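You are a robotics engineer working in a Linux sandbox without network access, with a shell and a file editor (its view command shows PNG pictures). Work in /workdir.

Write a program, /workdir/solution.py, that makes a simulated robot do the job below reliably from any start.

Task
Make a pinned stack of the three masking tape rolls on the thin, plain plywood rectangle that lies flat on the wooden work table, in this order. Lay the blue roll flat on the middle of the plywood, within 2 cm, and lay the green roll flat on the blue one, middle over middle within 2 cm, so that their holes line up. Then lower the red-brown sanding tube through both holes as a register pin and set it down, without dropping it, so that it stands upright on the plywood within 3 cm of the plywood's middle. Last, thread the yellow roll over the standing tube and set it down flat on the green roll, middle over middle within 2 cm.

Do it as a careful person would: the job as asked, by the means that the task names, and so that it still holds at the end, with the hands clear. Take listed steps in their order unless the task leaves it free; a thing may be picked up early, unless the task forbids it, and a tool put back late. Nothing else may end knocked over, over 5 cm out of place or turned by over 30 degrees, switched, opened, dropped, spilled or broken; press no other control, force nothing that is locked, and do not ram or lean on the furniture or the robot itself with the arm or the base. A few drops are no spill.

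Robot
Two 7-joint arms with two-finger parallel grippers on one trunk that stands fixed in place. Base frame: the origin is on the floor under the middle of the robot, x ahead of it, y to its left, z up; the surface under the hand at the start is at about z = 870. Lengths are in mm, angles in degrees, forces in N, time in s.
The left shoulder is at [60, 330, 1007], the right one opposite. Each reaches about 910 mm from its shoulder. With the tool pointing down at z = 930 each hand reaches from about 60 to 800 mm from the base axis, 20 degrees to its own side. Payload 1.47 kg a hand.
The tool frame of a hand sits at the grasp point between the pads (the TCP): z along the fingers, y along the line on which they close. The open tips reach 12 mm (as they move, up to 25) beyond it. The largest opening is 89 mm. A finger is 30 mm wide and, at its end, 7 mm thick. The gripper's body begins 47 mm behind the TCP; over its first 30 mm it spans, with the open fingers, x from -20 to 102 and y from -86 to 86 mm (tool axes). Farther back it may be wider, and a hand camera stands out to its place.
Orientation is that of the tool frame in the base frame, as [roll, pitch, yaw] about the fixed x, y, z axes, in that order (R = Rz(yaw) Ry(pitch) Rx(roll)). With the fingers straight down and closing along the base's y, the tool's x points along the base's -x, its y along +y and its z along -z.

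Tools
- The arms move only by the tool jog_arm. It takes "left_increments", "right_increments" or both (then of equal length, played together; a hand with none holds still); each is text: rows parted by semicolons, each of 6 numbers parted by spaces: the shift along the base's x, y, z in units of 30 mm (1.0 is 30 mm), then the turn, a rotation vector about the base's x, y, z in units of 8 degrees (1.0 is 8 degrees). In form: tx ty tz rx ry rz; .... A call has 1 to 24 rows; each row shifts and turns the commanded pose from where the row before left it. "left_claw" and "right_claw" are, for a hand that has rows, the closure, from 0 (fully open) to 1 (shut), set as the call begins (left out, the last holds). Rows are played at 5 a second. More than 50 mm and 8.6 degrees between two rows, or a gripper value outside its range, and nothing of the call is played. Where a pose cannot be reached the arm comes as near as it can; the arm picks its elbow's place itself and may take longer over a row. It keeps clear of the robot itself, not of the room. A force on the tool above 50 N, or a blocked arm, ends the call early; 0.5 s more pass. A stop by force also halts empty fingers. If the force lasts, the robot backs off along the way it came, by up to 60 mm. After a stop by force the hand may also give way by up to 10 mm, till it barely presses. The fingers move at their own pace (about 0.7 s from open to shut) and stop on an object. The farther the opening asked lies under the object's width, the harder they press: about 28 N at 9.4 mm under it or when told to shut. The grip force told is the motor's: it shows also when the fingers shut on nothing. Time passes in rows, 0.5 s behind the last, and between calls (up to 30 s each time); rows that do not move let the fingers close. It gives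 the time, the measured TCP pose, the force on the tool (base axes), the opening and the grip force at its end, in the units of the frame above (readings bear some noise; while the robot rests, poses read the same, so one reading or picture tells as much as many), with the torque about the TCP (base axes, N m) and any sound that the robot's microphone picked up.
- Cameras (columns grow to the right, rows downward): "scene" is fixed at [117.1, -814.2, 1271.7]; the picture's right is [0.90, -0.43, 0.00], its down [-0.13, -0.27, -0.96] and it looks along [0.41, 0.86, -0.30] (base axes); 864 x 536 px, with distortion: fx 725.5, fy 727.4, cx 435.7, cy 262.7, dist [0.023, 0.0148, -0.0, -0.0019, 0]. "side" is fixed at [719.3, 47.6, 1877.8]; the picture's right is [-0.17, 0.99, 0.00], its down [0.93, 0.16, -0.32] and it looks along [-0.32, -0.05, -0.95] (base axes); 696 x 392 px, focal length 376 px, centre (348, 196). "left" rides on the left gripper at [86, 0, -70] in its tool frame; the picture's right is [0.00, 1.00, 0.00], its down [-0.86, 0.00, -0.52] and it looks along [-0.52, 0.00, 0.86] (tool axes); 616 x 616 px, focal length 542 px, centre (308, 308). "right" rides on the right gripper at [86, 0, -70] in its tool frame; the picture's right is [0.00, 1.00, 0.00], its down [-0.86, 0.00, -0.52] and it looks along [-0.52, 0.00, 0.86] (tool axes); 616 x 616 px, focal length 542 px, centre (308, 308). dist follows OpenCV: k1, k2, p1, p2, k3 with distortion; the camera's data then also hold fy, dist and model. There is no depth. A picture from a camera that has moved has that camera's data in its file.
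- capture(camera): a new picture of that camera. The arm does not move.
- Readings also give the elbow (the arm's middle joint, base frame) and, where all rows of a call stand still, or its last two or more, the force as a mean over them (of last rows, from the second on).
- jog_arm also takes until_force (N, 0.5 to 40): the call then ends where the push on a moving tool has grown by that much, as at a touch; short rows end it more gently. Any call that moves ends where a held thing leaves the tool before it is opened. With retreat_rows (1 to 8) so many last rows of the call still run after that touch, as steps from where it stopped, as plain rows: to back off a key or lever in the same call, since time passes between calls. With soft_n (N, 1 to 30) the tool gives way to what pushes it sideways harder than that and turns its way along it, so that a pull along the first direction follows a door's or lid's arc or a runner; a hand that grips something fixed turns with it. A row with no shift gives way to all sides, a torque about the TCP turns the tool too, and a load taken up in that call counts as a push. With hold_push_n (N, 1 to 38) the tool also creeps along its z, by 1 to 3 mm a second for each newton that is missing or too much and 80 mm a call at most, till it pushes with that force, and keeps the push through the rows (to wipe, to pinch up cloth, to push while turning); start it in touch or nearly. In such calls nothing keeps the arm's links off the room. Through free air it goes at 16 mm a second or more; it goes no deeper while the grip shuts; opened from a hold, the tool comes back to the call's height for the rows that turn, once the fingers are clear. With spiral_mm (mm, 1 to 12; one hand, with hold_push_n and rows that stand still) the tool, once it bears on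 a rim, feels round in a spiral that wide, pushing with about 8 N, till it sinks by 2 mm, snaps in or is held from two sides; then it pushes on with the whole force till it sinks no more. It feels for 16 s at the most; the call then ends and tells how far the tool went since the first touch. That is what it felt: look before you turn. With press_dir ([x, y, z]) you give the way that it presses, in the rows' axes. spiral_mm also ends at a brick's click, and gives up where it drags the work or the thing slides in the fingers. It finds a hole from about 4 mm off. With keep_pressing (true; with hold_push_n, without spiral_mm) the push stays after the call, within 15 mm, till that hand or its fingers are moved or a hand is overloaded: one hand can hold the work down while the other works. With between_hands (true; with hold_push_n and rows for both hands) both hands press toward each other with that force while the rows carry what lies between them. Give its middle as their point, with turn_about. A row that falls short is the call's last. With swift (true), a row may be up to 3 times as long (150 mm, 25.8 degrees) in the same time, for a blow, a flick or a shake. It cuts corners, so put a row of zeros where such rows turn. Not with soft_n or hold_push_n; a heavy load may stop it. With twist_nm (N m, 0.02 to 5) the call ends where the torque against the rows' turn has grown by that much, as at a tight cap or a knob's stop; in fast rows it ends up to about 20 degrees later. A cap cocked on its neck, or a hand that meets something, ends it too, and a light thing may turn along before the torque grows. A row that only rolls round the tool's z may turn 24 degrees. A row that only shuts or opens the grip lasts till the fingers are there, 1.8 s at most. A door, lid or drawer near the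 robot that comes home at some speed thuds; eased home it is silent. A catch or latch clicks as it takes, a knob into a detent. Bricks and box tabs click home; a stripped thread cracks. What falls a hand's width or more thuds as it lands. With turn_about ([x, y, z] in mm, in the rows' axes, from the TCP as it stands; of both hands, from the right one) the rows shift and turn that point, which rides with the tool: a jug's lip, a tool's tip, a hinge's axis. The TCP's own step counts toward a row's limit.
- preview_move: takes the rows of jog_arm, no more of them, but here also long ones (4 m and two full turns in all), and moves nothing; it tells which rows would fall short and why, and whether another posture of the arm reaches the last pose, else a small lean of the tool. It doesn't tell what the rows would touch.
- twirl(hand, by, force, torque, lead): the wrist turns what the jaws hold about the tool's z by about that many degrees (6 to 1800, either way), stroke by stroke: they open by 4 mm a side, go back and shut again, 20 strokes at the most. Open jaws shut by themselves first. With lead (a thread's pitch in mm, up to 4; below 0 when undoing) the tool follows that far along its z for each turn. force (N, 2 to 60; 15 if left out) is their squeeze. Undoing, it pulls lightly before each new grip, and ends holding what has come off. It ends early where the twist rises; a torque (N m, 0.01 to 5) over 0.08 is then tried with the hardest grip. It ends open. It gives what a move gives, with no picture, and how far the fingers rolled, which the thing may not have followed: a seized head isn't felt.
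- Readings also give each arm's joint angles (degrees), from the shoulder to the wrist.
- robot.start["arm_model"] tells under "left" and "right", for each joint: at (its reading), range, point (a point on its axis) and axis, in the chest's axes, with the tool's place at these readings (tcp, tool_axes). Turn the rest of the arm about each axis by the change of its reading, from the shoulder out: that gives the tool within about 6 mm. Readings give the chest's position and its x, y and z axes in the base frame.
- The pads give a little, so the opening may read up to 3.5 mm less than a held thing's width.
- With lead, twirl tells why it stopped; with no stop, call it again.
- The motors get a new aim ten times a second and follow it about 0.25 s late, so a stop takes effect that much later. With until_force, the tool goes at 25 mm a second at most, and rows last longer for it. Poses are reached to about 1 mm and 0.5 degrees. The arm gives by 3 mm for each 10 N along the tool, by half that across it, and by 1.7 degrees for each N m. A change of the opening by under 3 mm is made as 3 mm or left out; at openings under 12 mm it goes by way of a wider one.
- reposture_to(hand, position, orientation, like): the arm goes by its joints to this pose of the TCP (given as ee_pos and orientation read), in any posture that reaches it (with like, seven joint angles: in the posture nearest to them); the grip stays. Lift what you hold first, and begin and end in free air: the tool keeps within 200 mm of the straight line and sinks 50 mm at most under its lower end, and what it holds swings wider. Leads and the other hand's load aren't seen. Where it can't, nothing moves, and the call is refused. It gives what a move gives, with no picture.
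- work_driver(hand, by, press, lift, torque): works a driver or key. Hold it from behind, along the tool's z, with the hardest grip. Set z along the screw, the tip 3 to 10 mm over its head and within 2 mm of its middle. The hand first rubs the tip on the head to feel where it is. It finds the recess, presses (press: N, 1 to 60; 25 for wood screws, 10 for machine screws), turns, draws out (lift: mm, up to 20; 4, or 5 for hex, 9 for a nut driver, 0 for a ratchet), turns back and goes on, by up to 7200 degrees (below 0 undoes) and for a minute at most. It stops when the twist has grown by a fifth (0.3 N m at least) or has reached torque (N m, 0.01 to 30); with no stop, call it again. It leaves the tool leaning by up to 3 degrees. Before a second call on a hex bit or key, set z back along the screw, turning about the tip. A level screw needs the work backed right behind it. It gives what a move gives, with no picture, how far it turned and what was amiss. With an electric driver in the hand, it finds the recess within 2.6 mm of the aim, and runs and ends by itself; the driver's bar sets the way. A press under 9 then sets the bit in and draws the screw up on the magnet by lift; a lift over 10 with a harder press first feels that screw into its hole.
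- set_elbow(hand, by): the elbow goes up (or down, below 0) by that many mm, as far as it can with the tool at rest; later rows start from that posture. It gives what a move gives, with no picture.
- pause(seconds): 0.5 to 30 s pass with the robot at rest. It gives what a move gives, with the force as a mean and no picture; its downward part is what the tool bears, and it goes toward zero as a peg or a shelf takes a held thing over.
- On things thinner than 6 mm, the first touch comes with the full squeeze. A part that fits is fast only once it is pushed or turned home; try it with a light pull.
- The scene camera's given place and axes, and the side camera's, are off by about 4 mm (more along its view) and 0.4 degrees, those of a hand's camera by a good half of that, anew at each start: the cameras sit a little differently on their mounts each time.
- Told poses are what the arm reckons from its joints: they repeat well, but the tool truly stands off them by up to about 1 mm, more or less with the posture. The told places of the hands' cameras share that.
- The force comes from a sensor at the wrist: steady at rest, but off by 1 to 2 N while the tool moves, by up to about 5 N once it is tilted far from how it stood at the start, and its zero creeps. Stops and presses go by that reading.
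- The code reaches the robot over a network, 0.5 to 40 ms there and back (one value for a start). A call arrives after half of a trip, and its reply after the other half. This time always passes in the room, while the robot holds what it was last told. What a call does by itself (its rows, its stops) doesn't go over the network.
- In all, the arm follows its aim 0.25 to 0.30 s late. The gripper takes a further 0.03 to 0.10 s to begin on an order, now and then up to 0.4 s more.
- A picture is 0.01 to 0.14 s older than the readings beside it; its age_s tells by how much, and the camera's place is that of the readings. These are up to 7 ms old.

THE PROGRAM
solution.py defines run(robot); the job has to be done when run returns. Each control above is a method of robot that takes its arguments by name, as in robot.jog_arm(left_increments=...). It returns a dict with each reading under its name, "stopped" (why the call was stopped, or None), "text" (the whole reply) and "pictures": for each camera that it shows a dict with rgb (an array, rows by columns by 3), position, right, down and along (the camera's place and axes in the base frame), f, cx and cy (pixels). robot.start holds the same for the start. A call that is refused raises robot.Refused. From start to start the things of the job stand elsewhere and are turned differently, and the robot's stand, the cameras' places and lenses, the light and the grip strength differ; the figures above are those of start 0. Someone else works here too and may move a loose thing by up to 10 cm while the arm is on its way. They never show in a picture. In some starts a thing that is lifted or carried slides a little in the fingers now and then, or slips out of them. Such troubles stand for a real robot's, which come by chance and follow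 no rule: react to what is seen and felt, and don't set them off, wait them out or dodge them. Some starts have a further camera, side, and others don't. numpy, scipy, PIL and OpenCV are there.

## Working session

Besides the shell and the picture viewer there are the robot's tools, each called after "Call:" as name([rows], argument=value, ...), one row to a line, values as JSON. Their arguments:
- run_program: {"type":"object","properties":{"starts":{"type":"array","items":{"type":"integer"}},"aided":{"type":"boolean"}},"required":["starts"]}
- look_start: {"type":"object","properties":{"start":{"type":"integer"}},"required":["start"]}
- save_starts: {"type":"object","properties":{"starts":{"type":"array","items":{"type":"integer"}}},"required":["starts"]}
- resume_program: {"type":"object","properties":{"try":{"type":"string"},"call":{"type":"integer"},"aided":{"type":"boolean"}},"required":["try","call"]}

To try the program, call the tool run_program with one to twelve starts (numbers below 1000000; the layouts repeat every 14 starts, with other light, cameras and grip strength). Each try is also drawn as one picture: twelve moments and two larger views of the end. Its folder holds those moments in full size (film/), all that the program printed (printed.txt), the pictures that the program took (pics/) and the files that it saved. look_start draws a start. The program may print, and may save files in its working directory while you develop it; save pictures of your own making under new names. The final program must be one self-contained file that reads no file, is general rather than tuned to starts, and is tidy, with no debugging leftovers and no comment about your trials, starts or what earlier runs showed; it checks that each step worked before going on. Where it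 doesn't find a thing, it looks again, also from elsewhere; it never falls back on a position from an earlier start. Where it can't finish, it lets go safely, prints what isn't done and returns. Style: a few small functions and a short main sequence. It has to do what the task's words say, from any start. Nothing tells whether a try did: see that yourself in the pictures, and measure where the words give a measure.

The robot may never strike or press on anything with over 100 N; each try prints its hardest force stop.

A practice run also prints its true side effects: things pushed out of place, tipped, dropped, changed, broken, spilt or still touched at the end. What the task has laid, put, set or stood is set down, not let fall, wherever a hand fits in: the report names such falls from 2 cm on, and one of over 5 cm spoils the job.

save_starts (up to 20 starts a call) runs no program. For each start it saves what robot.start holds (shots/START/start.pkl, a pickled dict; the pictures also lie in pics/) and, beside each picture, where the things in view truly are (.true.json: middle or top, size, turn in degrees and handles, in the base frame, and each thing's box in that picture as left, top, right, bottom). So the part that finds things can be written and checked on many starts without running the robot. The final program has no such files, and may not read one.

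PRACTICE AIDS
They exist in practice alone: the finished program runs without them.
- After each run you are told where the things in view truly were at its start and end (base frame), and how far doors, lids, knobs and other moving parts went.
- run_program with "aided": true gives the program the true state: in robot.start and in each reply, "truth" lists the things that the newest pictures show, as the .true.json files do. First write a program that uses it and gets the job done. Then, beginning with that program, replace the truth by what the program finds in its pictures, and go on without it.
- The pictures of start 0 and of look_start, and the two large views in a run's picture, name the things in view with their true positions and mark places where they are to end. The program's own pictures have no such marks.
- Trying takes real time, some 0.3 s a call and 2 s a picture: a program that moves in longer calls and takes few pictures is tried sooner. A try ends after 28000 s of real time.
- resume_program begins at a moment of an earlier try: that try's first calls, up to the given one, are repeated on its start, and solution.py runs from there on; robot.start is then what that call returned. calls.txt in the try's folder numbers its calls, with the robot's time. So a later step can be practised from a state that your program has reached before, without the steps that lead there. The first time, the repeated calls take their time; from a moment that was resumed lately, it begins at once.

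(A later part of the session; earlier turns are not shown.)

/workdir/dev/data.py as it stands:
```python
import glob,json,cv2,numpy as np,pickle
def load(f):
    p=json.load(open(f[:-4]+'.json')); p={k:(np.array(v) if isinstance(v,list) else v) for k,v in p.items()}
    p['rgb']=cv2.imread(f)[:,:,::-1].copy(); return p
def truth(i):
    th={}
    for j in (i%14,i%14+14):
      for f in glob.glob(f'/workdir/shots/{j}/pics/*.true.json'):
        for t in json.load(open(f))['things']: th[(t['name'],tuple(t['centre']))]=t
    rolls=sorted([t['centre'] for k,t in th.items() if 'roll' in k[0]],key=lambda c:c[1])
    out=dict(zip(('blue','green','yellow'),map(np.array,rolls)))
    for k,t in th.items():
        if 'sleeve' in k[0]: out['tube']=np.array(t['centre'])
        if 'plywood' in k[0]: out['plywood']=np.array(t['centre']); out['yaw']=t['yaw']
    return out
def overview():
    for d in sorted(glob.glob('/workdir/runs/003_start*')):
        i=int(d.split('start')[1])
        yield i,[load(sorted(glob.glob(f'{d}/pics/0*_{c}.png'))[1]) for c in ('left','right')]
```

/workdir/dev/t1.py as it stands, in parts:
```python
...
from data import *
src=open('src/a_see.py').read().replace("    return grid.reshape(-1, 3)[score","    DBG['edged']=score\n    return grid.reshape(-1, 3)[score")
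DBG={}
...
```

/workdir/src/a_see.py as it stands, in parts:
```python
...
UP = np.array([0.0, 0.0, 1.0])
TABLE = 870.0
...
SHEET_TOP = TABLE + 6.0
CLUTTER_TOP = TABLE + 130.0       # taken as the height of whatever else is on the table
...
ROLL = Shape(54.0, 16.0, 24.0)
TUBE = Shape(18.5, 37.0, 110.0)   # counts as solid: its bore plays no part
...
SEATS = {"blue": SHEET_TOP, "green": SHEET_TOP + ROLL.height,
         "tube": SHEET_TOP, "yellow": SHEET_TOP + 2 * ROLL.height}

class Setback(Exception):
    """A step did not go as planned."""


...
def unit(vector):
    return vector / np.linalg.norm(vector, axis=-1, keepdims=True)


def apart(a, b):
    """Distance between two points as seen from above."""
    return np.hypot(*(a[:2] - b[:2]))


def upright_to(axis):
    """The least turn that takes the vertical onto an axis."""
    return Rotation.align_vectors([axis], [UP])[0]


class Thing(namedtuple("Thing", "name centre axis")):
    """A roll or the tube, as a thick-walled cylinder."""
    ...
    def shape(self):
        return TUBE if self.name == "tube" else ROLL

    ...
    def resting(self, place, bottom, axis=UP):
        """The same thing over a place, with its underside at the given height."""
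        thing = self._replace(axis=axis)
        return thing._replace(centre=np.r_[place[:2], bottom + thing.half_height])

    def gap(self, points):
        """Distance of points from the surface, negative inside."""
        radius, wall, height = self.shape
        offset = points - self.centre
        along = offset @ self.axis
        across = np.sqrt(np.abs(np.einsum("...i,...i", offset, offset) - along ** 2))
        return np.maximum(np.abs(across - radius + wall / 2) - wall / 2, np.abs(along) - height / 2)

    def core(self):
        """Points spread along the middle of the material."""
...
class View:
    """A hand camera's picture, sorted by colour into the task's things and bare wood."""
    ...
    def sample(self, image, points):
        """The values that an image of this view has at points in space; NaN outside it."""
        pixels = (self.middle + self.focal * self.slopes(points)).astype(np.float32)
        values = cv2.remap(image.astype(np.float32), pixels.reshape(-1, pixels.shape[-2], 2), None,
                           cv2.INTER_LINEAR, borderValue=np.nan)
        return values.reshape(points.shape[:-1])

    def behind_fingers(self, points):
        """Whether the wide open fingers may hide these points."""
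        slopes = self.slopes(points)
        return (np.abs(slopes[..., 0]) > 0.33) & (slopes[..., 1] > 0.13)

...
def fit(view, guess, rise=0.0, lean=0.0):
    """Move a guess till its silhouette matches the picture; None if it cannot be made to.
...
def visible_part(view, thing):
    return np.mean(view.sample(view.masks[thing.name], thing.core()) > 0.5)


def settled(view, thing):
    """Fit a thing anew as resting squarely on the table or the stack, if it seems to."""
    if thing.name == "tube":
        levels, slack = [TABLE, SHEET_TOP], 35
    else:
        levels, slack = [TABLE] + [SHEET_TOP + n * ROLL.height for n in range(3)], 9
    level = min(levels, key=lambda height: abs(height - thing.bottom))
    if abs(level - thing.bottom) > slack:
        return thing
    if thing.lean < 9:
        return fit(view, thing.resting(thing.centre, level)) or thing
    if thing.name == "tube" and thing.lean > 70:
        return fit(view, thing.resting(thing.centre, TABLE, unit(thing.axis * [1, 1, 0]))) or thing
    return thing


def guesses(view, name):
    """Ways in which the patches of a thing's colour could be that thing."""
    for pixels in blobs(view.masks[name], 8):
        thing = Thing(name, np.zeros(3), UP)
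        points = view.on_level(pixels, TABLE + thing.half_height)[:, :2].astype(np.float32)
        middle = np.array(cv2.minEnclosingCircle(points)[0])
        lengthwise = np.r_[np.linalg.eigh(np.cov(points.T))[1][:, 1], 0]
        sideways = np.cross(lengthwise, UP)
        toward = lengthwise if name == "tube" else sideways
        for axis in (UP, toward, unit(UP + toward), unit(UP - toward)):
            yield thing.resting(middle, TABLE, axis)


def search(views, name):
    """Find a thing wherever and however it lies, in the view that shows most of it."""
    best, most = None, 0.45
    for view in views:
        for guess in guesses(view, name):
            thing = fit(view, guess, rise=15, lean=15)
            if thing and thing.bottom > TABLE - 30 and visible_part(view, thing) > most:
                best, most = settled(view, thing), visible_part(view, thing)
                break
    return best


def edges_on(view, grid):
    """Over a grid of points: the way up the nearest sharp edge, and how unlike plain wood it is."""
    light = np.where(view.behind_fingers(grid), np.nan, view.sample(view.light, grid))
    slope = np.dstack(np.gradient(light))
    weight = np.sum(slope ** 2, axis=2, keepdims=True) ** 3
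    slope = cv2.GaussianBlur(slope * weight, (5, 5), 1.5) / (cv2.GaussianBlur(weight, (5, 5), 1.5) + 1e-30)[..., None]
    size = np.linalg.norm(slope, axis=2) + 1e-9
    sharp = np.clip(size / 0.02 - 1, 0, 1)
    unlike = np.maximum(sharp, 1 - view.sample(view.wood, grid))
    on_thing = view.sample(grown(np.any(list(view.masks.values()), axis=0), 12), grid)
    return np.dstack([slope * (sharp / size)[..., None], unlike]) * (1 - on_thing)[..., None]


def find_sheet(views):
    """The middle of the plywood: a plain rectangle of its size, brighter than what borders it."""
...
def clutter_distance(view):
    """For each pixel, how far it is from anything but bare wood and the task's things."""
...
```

```bash
cd /workdir; python3 - <<'E'
s=open('src/a_see.py').read()
a=s.index("def settled"); b=s.index("def guesses")
s=s[:a]+'''def settled(view, thing, floor):
    """Fit a thing anew as resting squarely on a floor, or on rolls lying there, if it seems to."""
    if thing.name == "tube":
        level, slack = floor, 30
    else:
        level, slack = floor + ROLL.height * max(0, round((thing.centre[2] - floor) / ROLL.height - 0.5)), 9
    if thing.lean < 7:
        rest = thing.resting(thing.centre, level)
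    elif thing.name == "tube" and thing.lean > 75:
        rest, slack = thing.resting(thing.centre, level, unit(thing.axis * [1, 1, 0])), 12
    else:
        return thing
    return abs(rest.centre[2] - thing.centre[2]) < slack and fit(view, rest) or thing


'''+s[b:]
a=s.index("def search"); b=s.index("def edges_on")
s=s[:a]+'''def search(views, name):
    """Find a thing wherever and however it lies; gives it with the view that shows most of it."""
    best, most = (None, None), 0.45
    for view in views:
        for guess in guesses(view, name):
            thing = fit(view, guess, rise=15, lean=15)
            if thing and thing.bottom > TABLE - 30 and visible_part(view, thing) > most:
                best, most = (thing, view), visible_part(view, thing)
                break
    return best


'''+s[b:]
s+='''
class Scene:
    """What a set of views from above shows: the plywood, the things and the clutter."""

    def __init__(self, views):
        self.views = views
        self.clutter = [clutter_distance(view) for view in views]
        self.sheet = find_sheet(views)
        self.things = {}
        if self.sheet is not None:
            found = {name: self.in_stack(name) or self.anywhere(name) for name in SEATS}
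            self.things = {name: thing for name, thing in found.items() if thing}

    def floor(self, place):
        return SHEET_TOP if apart(place, self.sheet) < 120 else TABLE

    def in_stack(self, name):
        """The thing, if it is at its place in the stack; others may hide most of it there."""
        guess = Thing(name, None, UP).resting(self.sheet, SEATS[name])
        things = [fit(view, guess) for view in self.views if not view.behind_fingers(self.sheet)]
        things = [thing for thing in things if thing]
        return guess._replace(centre=np.mean([thing.centre for thing in things], axis=0)) if things else None

    def anywhere(self, name):
        thing, view = search(self.views, name)
        return thing and settled(view, thing, self.floor(thing.centre))

    def track(self, view, thing):
        """Measure a thing again from close by; it has to be about where it was."""
        near = fit(view, thing)
        if thing.lean > 0:
            near = fit(view, thing, rise=8, lean=8)
            near = near and settled(view, near, self.floor(near.centre))
        if not near or apart(near.centre, thing.centre) > 15:
            raise Setback(f"the {LABELS[thing.name]} is no longer where it was")
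        self.things[thing.name] = near
        return near

    def thing_gaps(self, balls, apart_from):
        """How far balls (x, y, z, radius) are from the nearest of the task's other things."""
        gaps = [thing.gap(balls[:, :3]) for name, thing in self.things.items() if name != apart_from]
        return np.min(gaps + [np.full(len(balls), 200.0)], axis=0) - balls[:, 3]

    def clutter_gaps(self, balls):
        """How far balls are from clutter: a place is free if any view sees wood behind it."""
        points = balls[:, :3]
        gaps = np.fmax.reduce([view.sample(distance, points) * ((points - view.origin) @ view.axes[2]) / view.focal
                               for view, distance in zip(self.views, self.clutter)])
        return np.maximum(np.nan_to_num(gaps, nan=200), points[:, 2] - CLUTTER_TOP) - balls[:, 3]

'''
s=s.replace('''

class Setback''','''LABELS = {"blue": "blue roll", "green": "green roll", "tube": "sanding tube", "yellow": "yellow roll"}


class Setback''',1)
open('src/a_see.py','w').write(s)
E
cat > src/b_move.py <<'E'

# ---------------------------------------------------------------- moving
# A hand's pose is [x, y, z, heading, pitch, roll]. With all angles at zero the fingers point
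# down and the camera is on their far side; a negative pitch swings the fingertips forward.

FINGERS_DOWN = Rotation.from_euler("x", 180, degrees=True)
WIDE_OPEN = 89.0
PARKING = (410, 170)                                # x and distance to the arm's own side
LOOKOUTS = [(330, 260), (530, 80), (560, 300)]


def rotation_of(pose):
    return Rotation.from_euler("ZYX", pose[3:], degrees=True) * FINGERS_DOWN


def pose_of(position, rotation):
    return np.r_[position, (rotation * FINGERS_DOWN).as_euler("ZYX", degrees=True)]


def raised(pose, by):
    return np.r_[pose[:3] + by * UP, pose[3:]]


def backed_off(pose, by=55):
    return np.r_[pose[:3] - by * rotation_of(pose).apply(UP), pose[3:]]


class Arm:
    """One arm, with its gripper, its camera and the thing that it holds."""

    def __init__(self, robot, name):
        self.robot, self.name, self.reading = robot, name, robot.start
        self.side = 1 if name == "left" else -1
        self.shoulder = np.array([60.0, 330.0 * self.side, 1007.0])
        self.cast = None  # the camera's colour cast
        self.held = None  # in the tool's frame

    def read(self, key):
        return self.reading[f"{self.name}_{key}"]

    @property
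    def pose(self):
        """The measured pose; its heading is counted the way the last joint is wound."""
        pose = pose_of(self.read("ee_pos"), Rotation.from_euler("xyz", self.read("orientation"), degrees=True))
        pose[3] += 360 * round((self.side * self.read("joint angles")[6] - pose[3]) / 360)
        return pose

    def rows(self, poses, step, turn):
        path = [self.pose]
        for pose in poses:
            shift, swing = np.linalg.norm((pose - path[-1]).reshape(2, 3), axis=1)
            path += list(np.linspace(path[-1], pose, 2 + int(max(shift / step, swing / turn)))[1:])
        return [np.r_[(b[:3] - a[:3]) / 30, (rotation_of(b) * rotation_of(a).inv()).as_rotvec(degrees=True) / 8]
                for a, b in zip(path, path[1:])]

    def play(self, control, rows, **options):
        options[f"{self.name}_increments"] = ";".join(" ".join(f"{value:.4f}" for value in row) for row in rows)
        return control(**options)

    def reaches(self, *poses):
        try:
            return "fall short" not in self.play(self.robot.preview_move, self.rows(poses, 120, 25)[:24])["text"]
        except self.robot.Refused:
            return False

    def feel(self, pose, force, step=5):
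        """Move straight to a pose; tells whether a touch of that force ended the move."""
        rows = self.rows([pose], step, 7)
        for first in range(0, len(rows), 24):
            self.reading = self.play(self.robot.jog_arm, rows[first:first + 24],
                                     **({"until_force": force} if force else {}))
            if self.reading["stopped"]:
                self.check_hold()
                return True
        return False

    def move(self, pose, step=40, force=None):
        """Move straight to a pose, which has to be reached freely."""
        if self.feel(pose, force, step):
            raise Setback(f"the {self.name} arm was stopped: {self.reading['stopped']}")
        if np.abs(self.pose - pose).max() > 8:
            raise Setback(f"the {self.name} arm fell short")

    def grip(self, opening):
        closure = float(np.clip(1 - opening / WIDE_OPEN, 0, 1))
        self.reading = self.play(self.robot.jog_arm, [np.zeros(6)], **{f"{self.name}_claw": closure})

    def look(self):
        self.reading = self.robot.pause(seconds=0.5)
        view = View(self.robot.capture(camera=self.name)["pictures"][self.name], self.cast)
        self.cast = view.cast
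        return view

    def go_up(self, place=PARKING):
        """Rise clear of the table and go to a place from which the camera overlooks it."""
        self.feel(raised(self.pose, max(0, CLUTTER_TOP + 50 - self.pose[2])), None, 25)
        self.feel(np.array([place[0], place[1] * self.side, TABLE + 470, 0, -40, 0]), None, 40)
        self.grip(WIDE_OPEN)

    @property
    def load(self):
        """The held thing, in the base frame."""
        return self.load_at(self.pose)

    @load.setter
    def load(self, thing):
        back = rotation_of(self.pose).inv()
        self.held = Thing(thing.name, back.apply(thing.centre - self.pose[:3]), back.apply(thing.axis))

    def load_at(self, pose):
        turn = rotation_of(pose)
        return Thing(self.held.name, pose[:3] + turn.apply(self.held.centre), turn.apply(self.held.axis))

    def pose_for(self, place, bottom, heading):
        """The pose that holds the load squarely over a place, its underside at the given height."""
        pose = pose_of(np.zeros(3), upright_to(self.load.axis).inv() * rotation_of(self.pose))
        pose[3] = heading
        pose[:3] = self.held.resting(place, bottom).centre - self.load_at(pose).centre
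        return pose

    def check_hold(self):
        """Raise if the opening shows that the fingers have lost their load."""
        if self.held and self.read("gripper_width") < self.held.shape.wall - 7:
            name, self.held = self.held.name, None
            raise Setback(f"the {LABELS[name]} is not in the fingers")

    def check_load(self):
        """Look at the load, which may have slid in the fingers; gives the view."""
        view = self.look()
        self.check_hold()
        load = fit(view, self.load, rise=5, lean=5)
        if not load:
            raise Setback(f"the {LABELS[self.held.name]} is not held as it should be")
        self.load = load
        return view

    def wrist_at(self, pose):
        """About where the middle of the wrist is with the hand at a pose."""
        along = rotation_of(pose).apply(UP)
        behind = pose[:3] - 247 * along
        inward = self.shoulder - behind
        return behind + 76 * unit(inward - (inward @ along) * along)

    def balls(self, pose, opening):
        """The hand and wrist as balls (x, y, z, radius)."""
        pad = opening / 2
        half = [(x, pad + 3.5, z, 4) for x in (-11, 0, 11) for z in (20, 8, -4)]
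        half += [(0, pad + 8, 8, 6), (0, pad + 8, -6, 6), (0, pad + 11, -21, 10), (0, pad + 24, -34, 9),
                 (0, pad + 38, -46, 10), (0, 27, -70, 27), (0, 18, -115, 34)]
        balls = np.array([(x, sign * y, z, radius) for x, y, z, radius in half for sign in (1, -1)]
                         + [(0, 0, -70, 27), (-42, 0, -100, 24), (88, 0, -80, 20), (0, 0, -170, 45),
                            (0, 0, -240, 50)], float)
        balls[:, :3] = pose[:3] + rotation_of(pose).apply(balls[:, :3])
        return np.vstack([balls, np.r_[self.wrist_at(pose), 55]])


# ---------------------------------------------------------------- planning

Grip = namedtuple("Grip", "heading tilt side end")

TUBE_SHIFT = np.array([6.0, 0.0, 0.0])  # these two leave room for a finger between
THREAD_SHIFT = 11.0                     # the tube and the wall of the yellow roll


def opening_for(thing):
    return thing.shape.wall + 25


def grasp_pose(thing, grip):
    """The pose that takes a roll by its wall, or the tube near one end.

    The hand is tilted about the line on which it closes, so the pads stay flat on the thing.
    """
    tilt = np.radians(grip.tilt)
    if thing.name == "tube":
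        offset = [-16 * np.sin(tilt), 0, TUBE.height / 2 - 25 + 16 * np.cos(tilt)]
    else:  # the fingers' lowest corner stays 5 mm over the roll's underside
        offset = [-7, 44 * grip.side, 5 - ROLL.height / 2 + 15 * np.sin(tilt) + 25 * np.cos(tilt)]
    axis = thing.axis * grip.end
    slant = np.degrees(np.arctan2(axis[1], axis[0])) if thing.lean > 45 else 0
    frame = upright_to(axis) * Rotation.from_euler("z", slant + grip.heading, degrees=True)
    return pose_of(thing.centre + frame.apply(offset), frame * rotation_of([0, 0, 0, 0, -grip.tilt, 0]))


def awkwardness(arm, pose, opening, name, scene):
    """How strained and how cramped a hand would be at a pose; infinite if it can't be there."""
    outward = pose[:3] - arm.shoulder
    twist = pose[3] - np.degrees(np.arctan2(outward[1], outward[0]))
    stretch = np.linalg.norm(arm.wrist_at(pose) - arm.shoulder)
    if abs(twist) > 125 or stretch > 640:
        return np.inf
    balls = arm.balls(pose, opening)
    to_things = scene.thing_gaps(balls, name)
    if to_things.min() < 0 or (balls[:, 2] - balls[:, 3]).min() < TABLE + 1:
        return np.inf
    cramped = np.sum(np.clip(20 - np.r_[to_things, scene.clutter_gaps(balls)], 0, None) ** 2) / 150
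    return (cramped + (twist / 50) ** 2 + (max(0, stretch - 590) / 20) ** 2 + (max(0, 300 - stretch) / 50) ** 2
            + stretch / 400)


def choose_grip(arms, thing, scene, failed):
    """The easiest reachable grip on a thing, away from those that have failed."""
    tilts = (38, 48) if thing.name == "yellow" else (20, 30, 38, 48, 60)
    sides = (0,) if thing.name == "tube" else (1, -1)
    ends = (1, -1) if thing.lean > 60 else (np.sign(thing.axis[2]),)
    options = []
    for grip in (Grip(*values) for values in product(range(-180, 180, 15), tilts, sides, ends)):
        pose = grasp_pose(thing, grip)
        tried = sum(np.abs(pose - other).max() < 25 for other in failed)
        options += [(awkwardness(arm, pose, opening_for(thing), thing.name, scene)
                     + (grip.tilt / 30) ** 2 + 3 * tried, arm, grip, pose) for arm in arms]
    for cost, arm, grip, pose in sorted(options, key=lambda option: option[0])[:40]:
        if cost < np.inf and arm.reaches(raised(backed_off(pose), 90), backed_off(pose), pose, raised(pose, 60)):
            return arm, grip
    raise Setback(f"no hand can get at the {LABELS[thing.name]}")


def target(arm, heading, scene):
    """Where the middle of an arm's load belongs in the stack."""
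    name = arm.held.name
    if name == "blue":
        return scene.sheet
    if name == "green":
        return scene.things["blue"].centre
    if name == "tube":
        return scene.things["green"].centre + TUBE_SHIFT
    pose = arm.pose_for(scene.sheet, SEATS[name], heading)
    inward = unit((scene.sheet - pose[:3]) * [1, 1, 0])
    forward = np.array([np.cos(np.radians(heading)), np.sin(np.radians(heading)), 0])
    return scene.things["tube"].centre - THREAD_SHIFT * unit(inward + 0.5 * forward)


def carrying_height(arm, place, heading, scene):
    """A height for the load's underside: low if the way is free, else over everything."""
    low, name = max(TABLE + 75, arm.load.bottom), arm.held.name
    start = arm.pose_for(arm.load.centre, low, arm.pose[3])
    for pose in np.linspace(start, arm.pose_for(place, low, heading), 25):
        load = np.c_[arm.load_at(pose).core(), np.full(57, arm.held.shape.wall / 2)]
        balls = np.vstack([arm.balls(pose, arm.held.shape.wall), load])
        if min(scene.thing_gaps(balls, name).min(), scene.clutter_gaps(load).min()) < 14:
            return CLUTTER_TOP + 5
    return low


def choose_heading(arm, place_at, bottom, scene):
    """The easiest reachable heading for setting the load down."""
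    options = []
    for heading in range(-150, 151, 10):
        place = place_at(heading)
        pose = arm.pose_for(place, bottom, heading)
        cost = awkwardness(arm, raised(pose, 5), arm.read("gripper_width"), arm.held.name, scene)
        if arm.held.name == "yellow" and bottom == SEATS["yellow"]:
            cost += (apart(place, scene.things["green"].centre) / 5) ** 2
        options.append((cost + ((heading - arm.pose[3]) / 120) ** 2, heading, pose))
    for cost, heading, pose in sorted(options, key=lambda option: option[0]):
        if cost < np.inf and arm.reaches(raised(pose, CLUTTER_TOP - bottom), pose, backed_off(pose)):
            return heading
    raise Setback(f"the {LABELS[arm.held.name]} cannot be brought to its place with this grip")


# ---------------------------------------------------------------- the job

RESTS_ON = {"blue": (), "green": ("blue",), "tube": ("green",), "yellow": ("tube",)}
ROUNDS = 16


def pick_up(arm, thing, grip, scene):
    """Come down on a thing, looking again on the way, grip it and lift it off."""
    arm.grip(opening_for(thing))
    arm.move(raised(backed_off(grasp_pose(thing, grip)), 90))
    thing = scene.track(arm.look(), thing)
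    arm.move(backed_off(grasp_pose(thing, grip)), step=5, force=8)
    thing = scene.track(arm.look(), thing)
    pose = grasp_pose(thing, grip)
    if arm.feel(pose, force=6, step=4) and np.linalg.norm((arm.pose - pose)[:3]) > 7:
        raise Setback(f"the fingers met something on their way to the {LABELS[thing.name]}")
    arm.grip(thing.shape.wall - 8)
    arm.load = thing._replace(axis=thing.axis * grip.end)
    arm.check_hold()
    arm.move(raised(arm.pose, 25), step=10)
    arm.check_load()


def carry(arm, place, heading, scene):
    height = carrying_height(arm, place, heading, scene)
    start = arm.pose_for(arm.load.centre, height, arm.pose[3])
    arm.move(raised(arm.pose, max(start[2] - arm.pose[2], height - arm.load.bottom)), step=20)
    arm.move(arm.pose_for(place, height, heading), step=25)
    return height


def lower_until_borne(arm, bottom):
    """Lower the load till something bears it, which should be at the given height."""
    touched = arm.feel(raised(arm.pose, bottom - 10 - arm.load.bottom), force=3, step=1.6)
    if not touched or arm.load.bottom > bottom + 8:
        raise Setback(f"the {LABELS[arm.held.name]} did not come to rest where it should")


def release(arm):
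    arm.held = None
    arm.grip(arm.read("gripper_width") + 9)
    arm.move(backed_off(arm.pose), step=8)


def add_to_stack(arm, scene):
    """Bring the load over the stack, line it up by sight at each height and set it down."""
    name = arm.held.name
    heading = choose_heading(arm, lambda option: target(arm, option, scene), SEATS[name], scene)
    height = carry(arm, target(arm, heading, scene), heading, scene)
    stack_top = max([SEATS[name]] + [scene.things[other].bottom + scene.things[other].shape.height
                                     for other in RESTS_ON[name]])
    for bottom in sorted({min(height, stack_top + 14), SEATS[name] + 14}, reverse=True):
        view = arm.check_load()
        for other in RESTS_ON[name]:
            scene.track(view, scene.things[other])
        place = target(arm, heading, scene)
        arm.move(arm.pose_for(place, arm.load.bottom, heading), step=5, force=5)
        arm.move(arm.pose_for(place, bottom, heading), step=5, force=5)
    arm.check_load()
    lower_until_borne(arm, SEATS[name])
    release(arm)


def set_aside(arm, place, scene):
    bottom = scene.floor(place)
    heading = choose_heading(arm, lambda option: place, bottom, scene)
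    carry(arm, place, heading, scene)
    arm.move(arm.pose_for(place, bottom + 14, heading), step=5, force=5)
    lower_until_borne(arm, bottom)
    release(arm)


def survey(arms):
    """Look over the table, from further places too while something is missing."""
    views = [arm.look() for arm in arms]
    scene = Scene(views)
    for place, arm in product(LOOKOUTS, arms):
        if len(scene.things) == len(SEATS):
            break
        arm.go_up(place)
        views.append(arm.look())
        arm.go_up()
        scene = Scene(views)
    return scene


def is_done(name, scene):
    thing = scene.things.get(name)
    if not thing or thing.lean > 0 or abs(thing.bottom - SEATS[name]) > 1:
        return False
    below = {"green": "blue", "yellow": "green"}.get(name)
    middle = scene.things[below].centre if below else scene.sheet
    return apart(thing.centre, middle) < (24 if name == "tube" else 16)


def run(robot):
    arms = [Arm(robot, "left"), Arm(robot, "right")]
    for arm in arms:
        arm.go_up()
    failed = []
    for _ in range(ROUNDS):
        scene = survey(arms)
        name = next((name for name in SEATS if not is_done(name, scene)), None)
        if name is None:
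            print("The stack is complete.")
            return
        if name not in scene.things:
            print("not found", name)
            return
        arm, grip = choose_grip(arms, scene.things[name], scene, failed)
        try:
            pick_up(arm, scene.things[name], grip, scene)
            add_to_stack(arm, scene)
        except Setback as setback:
            print(setback)
            if arm.held:
                return
            arm.move(backed_off(arm.pose), step=8)
        arm.go_up()
E
cat > src/z_debug.py <<'E'


# ---- development logging (not part of the final program)
import pickle as _pk, time as _tm
_run = run
_LOG = []
def _f(v, n=1): return '[' + ' '.join(f'{x:.{n}f}' for x in np.ravel(v)) + ']'
class _Robot:
    def __init__(s, r): s.r = r; s.start = r.start; s.Refused = r.Refused; s.truth = r.start.get('truth'); s.n = 0; s.clock = 0; s.pic = 0
    def __getattr__(s, k):
        def call(**kw):
            out = getattr(s.r, k)(**kw); s.n += 1
            s.clock = out.get('clock', s.clock)
            if out.get('truth') and k == 'capture': s.truth = out['truth']
            if k == 'capture': _LOG.append((s.n, kw['camera'], out.get('truth')))
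            if k == 'preview_move':
                if 'short' in out['text']: print('   preview:', out['text'][:110])
            elif out.get('stopped'):
                a = 'left' if 'left_increments' in kw else 'right'
                print(f'   #{s.n} t{s.clock} stopped:', out['stopped'], 'F', out[a + '_wrist_force'], 'w', out[a + '_gripper_width'], [l for l in out['text'].split('\n') if 'sound' in l])
            elif 'sound' in out.get('text', ''): print(f'   #{s.n} t{s.clock}', [l for l in out['text'].split('\n') if 'sound' in l])
            return out
        return call
_R = [None]
def _err(th):
    T = _R[0].truth
    if not T or th is None: return ''
    c = [t for t in T if ('sleeve' if th.name == 'tube' else 'roll') in t['name']]
    if not c: return ''
    t = min(c, key=lambda t: np.linalg.norm(t['centre'] - th.centre))
    return f" err{_f(th.centre - t['centre'])} tilt{t['tilt']}"
def _s(th): return 'None' if th is None else f'{th.name}{_f(th.centre, 0)} lean{th.lean:.1f}{_err(th)}'
def _wrap(owner, name, show):
    old = owner[name] if isinstance(owner, dict) else getattr(owner, name)
    def new(*a, **k):
        out = old(*a, **k); print(f'#{_R[0].n} t{_R[0].clock} {name}:', show(out, *a)); return out
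    if isinstance(owner, dict): owner[name] = new
    else: setattr(owner, name, new)
def _sc(sc):
    return f'sheet {sc.sheet} views {len(sc.views)} ' + '; '.join(f'{t.name}{_f(t.centre, 0)}{t.lean:.0f}' for t in sc.things.values())
_wrap(globals(), 'survey', lambda sc, *a: _sc(sc))
_wrap(globals(), 'choose_grip', lambda o, arms, th, *a: f'{th.name} {o[0].name} {tuple(map(int, o[1]))}')
_wrap(globals(), 'choose_heading', lambda o, *a: o)
_wrap(globals(), 'carrying_height', lambda o, *a: o)
_wrap(globals(), 'lower_until_borne', lambda o, arm, b: f'bottom-seat {arm.load.bottom - b:.1f} J{_f(arm.read("joint angles"), 0)}')
_wrap(Scene, 'track', lambda o, *a: _s(o))
_wrap(Arm, 'check_load', lambda o, arm: f'{_s(arm.load)} held{_f(arm.held.centre)} w{arm.read("gripper_width")} g{arm.read("grip_force")}')
def run(robot):
    _R[0] = _Robot(robot)
    import io, contextlib, traceback
    buf = io.StringIO()
    try:
        with contextlib.redirect_stdout(buf):
            try: _run(_R[0])
            except Exception: traceback.print_exc(file=buf); raise
    finally:
        open('log.txt', 'w').write(buf.getvalue()); _pk.dump(_LOG, open('truth.pkl', 'wb'))
        print('\n'.join(l for l in buf.getvalue().split('\n') if l and l[0] not in '# '))
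E
cat > build.sh <<'E'
#!/bin/bash
cd /workdir
if [ "$1" = final ]; then cat src/a_see.py src/b_move.py > solution.py; else cat src/a_see.py src/b_move.py src/z_debug.py > solution.py; fi
python3 -m py_compile solution.py && wc -l solution.py
E
chmod +x build.sh; ./build.sh
cat > dev/t3.py <<'E'
import sys,time,pickle; sys.path.insert(0,'dev')
from data import *
exec(open('src/a_see.py').read()+open('src/b_move.py').read())
class R:
    start=pickle.load(open('shots/0/start.pkl','rb')); Refused=KeyError
    def preview_move(s,**k): return {'text':'ok'}
arms=[Arm(R(),'left'),Arm(R(),'right')]
for i,ps in overview():
    if i in(3,10,11): continue
    t=time.time(); sc=Scene([View(p) for p in ps]); line=f'{i} t{time.time()-t:.1f} '
    for n in SEATS:
        t=time.time(); arm,g=choose_grip(arms,sc.things[n],sc,[]); p=grasp_pose(sc.things[n],g)
        line+=f'| {n} {arm.name[0]} {tuple(map(int,g[:3]))} c{awkwardness(arm,p,opening_for(sc.things[n]),n,sc):.1f} s{np.linalg.norm(arm.wrist_at(p)-arm.shoulder):.0f} t{time.time()-t:.1f}'
        del sc.things[n]
    print(line)
E
python3 dev/t3.py
```

```text
790 solution.py
0 t4.5 | blue r (15, 20, -1) c1.5 s593 t0.1| green l (-30, 20, -1) c1.1 s444 t0.1| tube r (165, 60, 0) c42.4 s589 t0.1| yellow r (45, 38, 1) c1.3 s511 t0.0
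1 t4.4 | blue r (15, 20, 1) c1.2 s471 t0.1| green r (30, 20, 1) c1.3 s537 t0.1| tube r (30, 20, 0) c2.0 s481 t0.1| yellow r (45, 38, 1) c1.1 s455 t0.0
12 t4.4 | blue r (30, 20, 1) c1.0 s382 t0.1| green l (-30, 30, -1) c1.4 s577 t0.1| tube l (15, 20, 0) c3.3 s281 t0.1| yellow l (0, 38, -1) c1.3 s466 t0.0
13 t4.3 | blue r (30, 20, 1) c1.4 s564 t0.1| green l (-30, 20, -1) c1.1 s432 t0.1| tube l (0, 20, 0) c3.9 s270 t0.1| yellow l (-15, 38, -1) c1.4 s540 t0.0
4 t4.8 | blue r (15, 20, 1) c1.1 s428 t0.1| green r (30, 20, 1) c1.3 s522 t0.1| tube l (-30, 20, 0) c1.0 s395 t0.1| yellow l (-30, 38, -1) c1.5 s578 t0.0
5 t3.9 | blue r (45, 20, 1) c1.1 s388 t0.1| green l (-30, 20, 1) c1.1 s447 t0.1| tube r (60, 20, 0) c1.4 s555 t0.1| yellow l (-15, 38, -1) c1.1 s457 t0.0
7 t4.2 | blue r (30, 20, 1) c1.3 s534 t0.1| green r (30, 20, -1) c1.2 s461 t0.1| tube r (75, 20, 0) c2.0 s601 t0.0| yellow l (-30, 38, -1) c1.1 s432 t0.0
8 t4.4 | blue r (30, 20, 1) c1.2 s463 t0.1| green l (-30, 20, -1) c1.2 s491 t0.1| tube r (60, 30, 0) c1.5 s568 t0.1| yellow l (0, 38, -1) c1.2 s448 t0.0
9 t4.9 | blue r (15, 20, 1) c1.4 s558 t0.1| green r (30, 20, 1) c1.4 s570 t0.1| tube r (45, 20, 0) c1.2 s459 t0.1| yellow r (45, 38, 1) c1.1 s422 t0.0
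```

```bash
cd /workdir; ls -la . src dev runs | head -120; cat build.sh
```

```text
.:
total 80
drwxr-xr-x  9 agent agent  4096 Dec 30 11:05 .
drwxr-xr-x 22 root  root   4096 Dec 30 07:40 ..
drwxr-xr-x  2 agent agent  4096 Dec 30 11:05 __pycache__
-rwxr-xr-x  1 agent agent   220 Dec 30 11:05 build.sh
drwxr-xr-x  2 agent agent  4096 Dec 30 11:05 dev
-rw-r--r--  1 agent agent   694 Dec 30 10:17 lst.py
drwxr-xr-x  2 agent agent  4096 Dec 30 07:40 pics
drwxr-xr-x 15 agent agent  4096 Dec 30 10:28 runs
drwxr-xr-x 22 agent agent  4096 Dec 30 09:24 shots
-rw-r--r--  1 agent agent 35949 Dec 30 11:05 solution.py
drwxr-xr-x  2 agent agent  4096 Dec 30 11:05 src
drwxr-xr-x  3 agent agent  4096 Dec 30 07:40 start0

dev:
total 17052
drwxr-xr-x 2 agent agent    4096 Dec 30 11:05 .
drwxr-xr-x 9 agent agent    4096 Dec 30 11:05 ..
-rw-r--r-- 1 agent agent 1936121 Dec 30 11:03 a.png
-rw-r--r-- 1 agent agent    2344 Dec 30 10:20 base.py
-rw-r--r-- 1 agent agent    2010 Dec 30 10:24 clear.py
-rw-r--r-- 1 agent agent    1282 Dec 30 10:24 col.py
-rw-r--r-- 1 agent agent    2283 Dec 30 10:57 col2.py
-rw-r--r-- 1 agent agent     973 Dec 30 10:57 data.py
-rw-r--r-- 1 agent agent 3423852 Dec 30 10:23 g.png
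-rw-r--r-- 1 agent agent 3399209 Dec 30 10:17 m_left.png
-rw-r--r-- 1 agent agent 3536597 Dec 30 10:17 m_right.png
-rw-r--r-- 1 agent agent 5108774 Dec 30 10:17 m_scene.png
-rw-r--r-- 1 agent agent     671 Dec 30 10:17 mont.py
-rw-r--r-- 1 agent agent    1164 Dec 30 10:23 rectg.py
-rw-r--r-- 1 agent agent    1247 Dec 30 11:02 t1.py
-rw-r--r-- 1 agent agent    1145 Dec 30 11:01 t2.py
-rw-r--r-- 1 agent agent     791 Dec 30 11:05 t3.py

runs:
total 60
drwxr-xr-x 15 agent agent 4096 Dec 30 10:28 .
drwxr-xr-x  9 agent agent 4096 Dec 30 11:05 ..
drwxr-xr-x  4 agent agent 4096 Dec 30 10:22 002_start2
drwxr-xr-x  4 agent agent 4096 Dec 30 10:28 003_start0
drwxr-xr-x  4 agent agent 4096 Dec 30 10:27 003_start1
drwxr-xr-x  4 agent agent 4096 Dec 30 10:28 003_start10
drwxr-xr-x  4 agent agent 4096 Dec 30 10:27 003_start11
drwxr-xr-x  4 agent agent 4096 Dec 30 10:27 003_start12
drwxr-xr-x  4 agent agent 4096 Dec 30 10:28 003_start13
drwxr-xr-x  4 agent agent 4096 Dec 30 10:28 003_start3
drwxr-xr-x  4 agent agent 4096 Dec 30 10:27 003_start4
drwxr-xr-x  4 agent agent 4096 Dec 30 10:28 003_start5
drwxr-xr-x  4 agent agent 4096 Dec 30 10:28 003_start7
drwxr-xr-x  4 agent agent 4096 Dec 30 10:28 003_start8
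drwxr-xr-x  4 agent agent 4096 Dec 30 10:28 003_start9

src:
total 48
drwxr-xr-x 2 agent agent  4096 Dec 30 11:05 .
drwxr-xr-x 9 agent agent  4096 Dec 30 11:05 ..
-rw-r--r-- 1 agent agent 16233 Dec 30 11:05 a_see.py
-rw-r--r-- 1 agent agent 16557 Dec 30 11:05 b_move.py
-rw-r--r-- 1 agent agent  3159 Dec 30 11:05 z_debug.py
#!/bin/bash
cd /workdir
if [ "$1" = final ]; then cat src/a_see.py src/b_move.py > solution.py; else cat src/a_see.py src/b_move.py src/z_debug.py > solution.py; fi
python3 -m py_compile solution.py && wc -l solution.py
```

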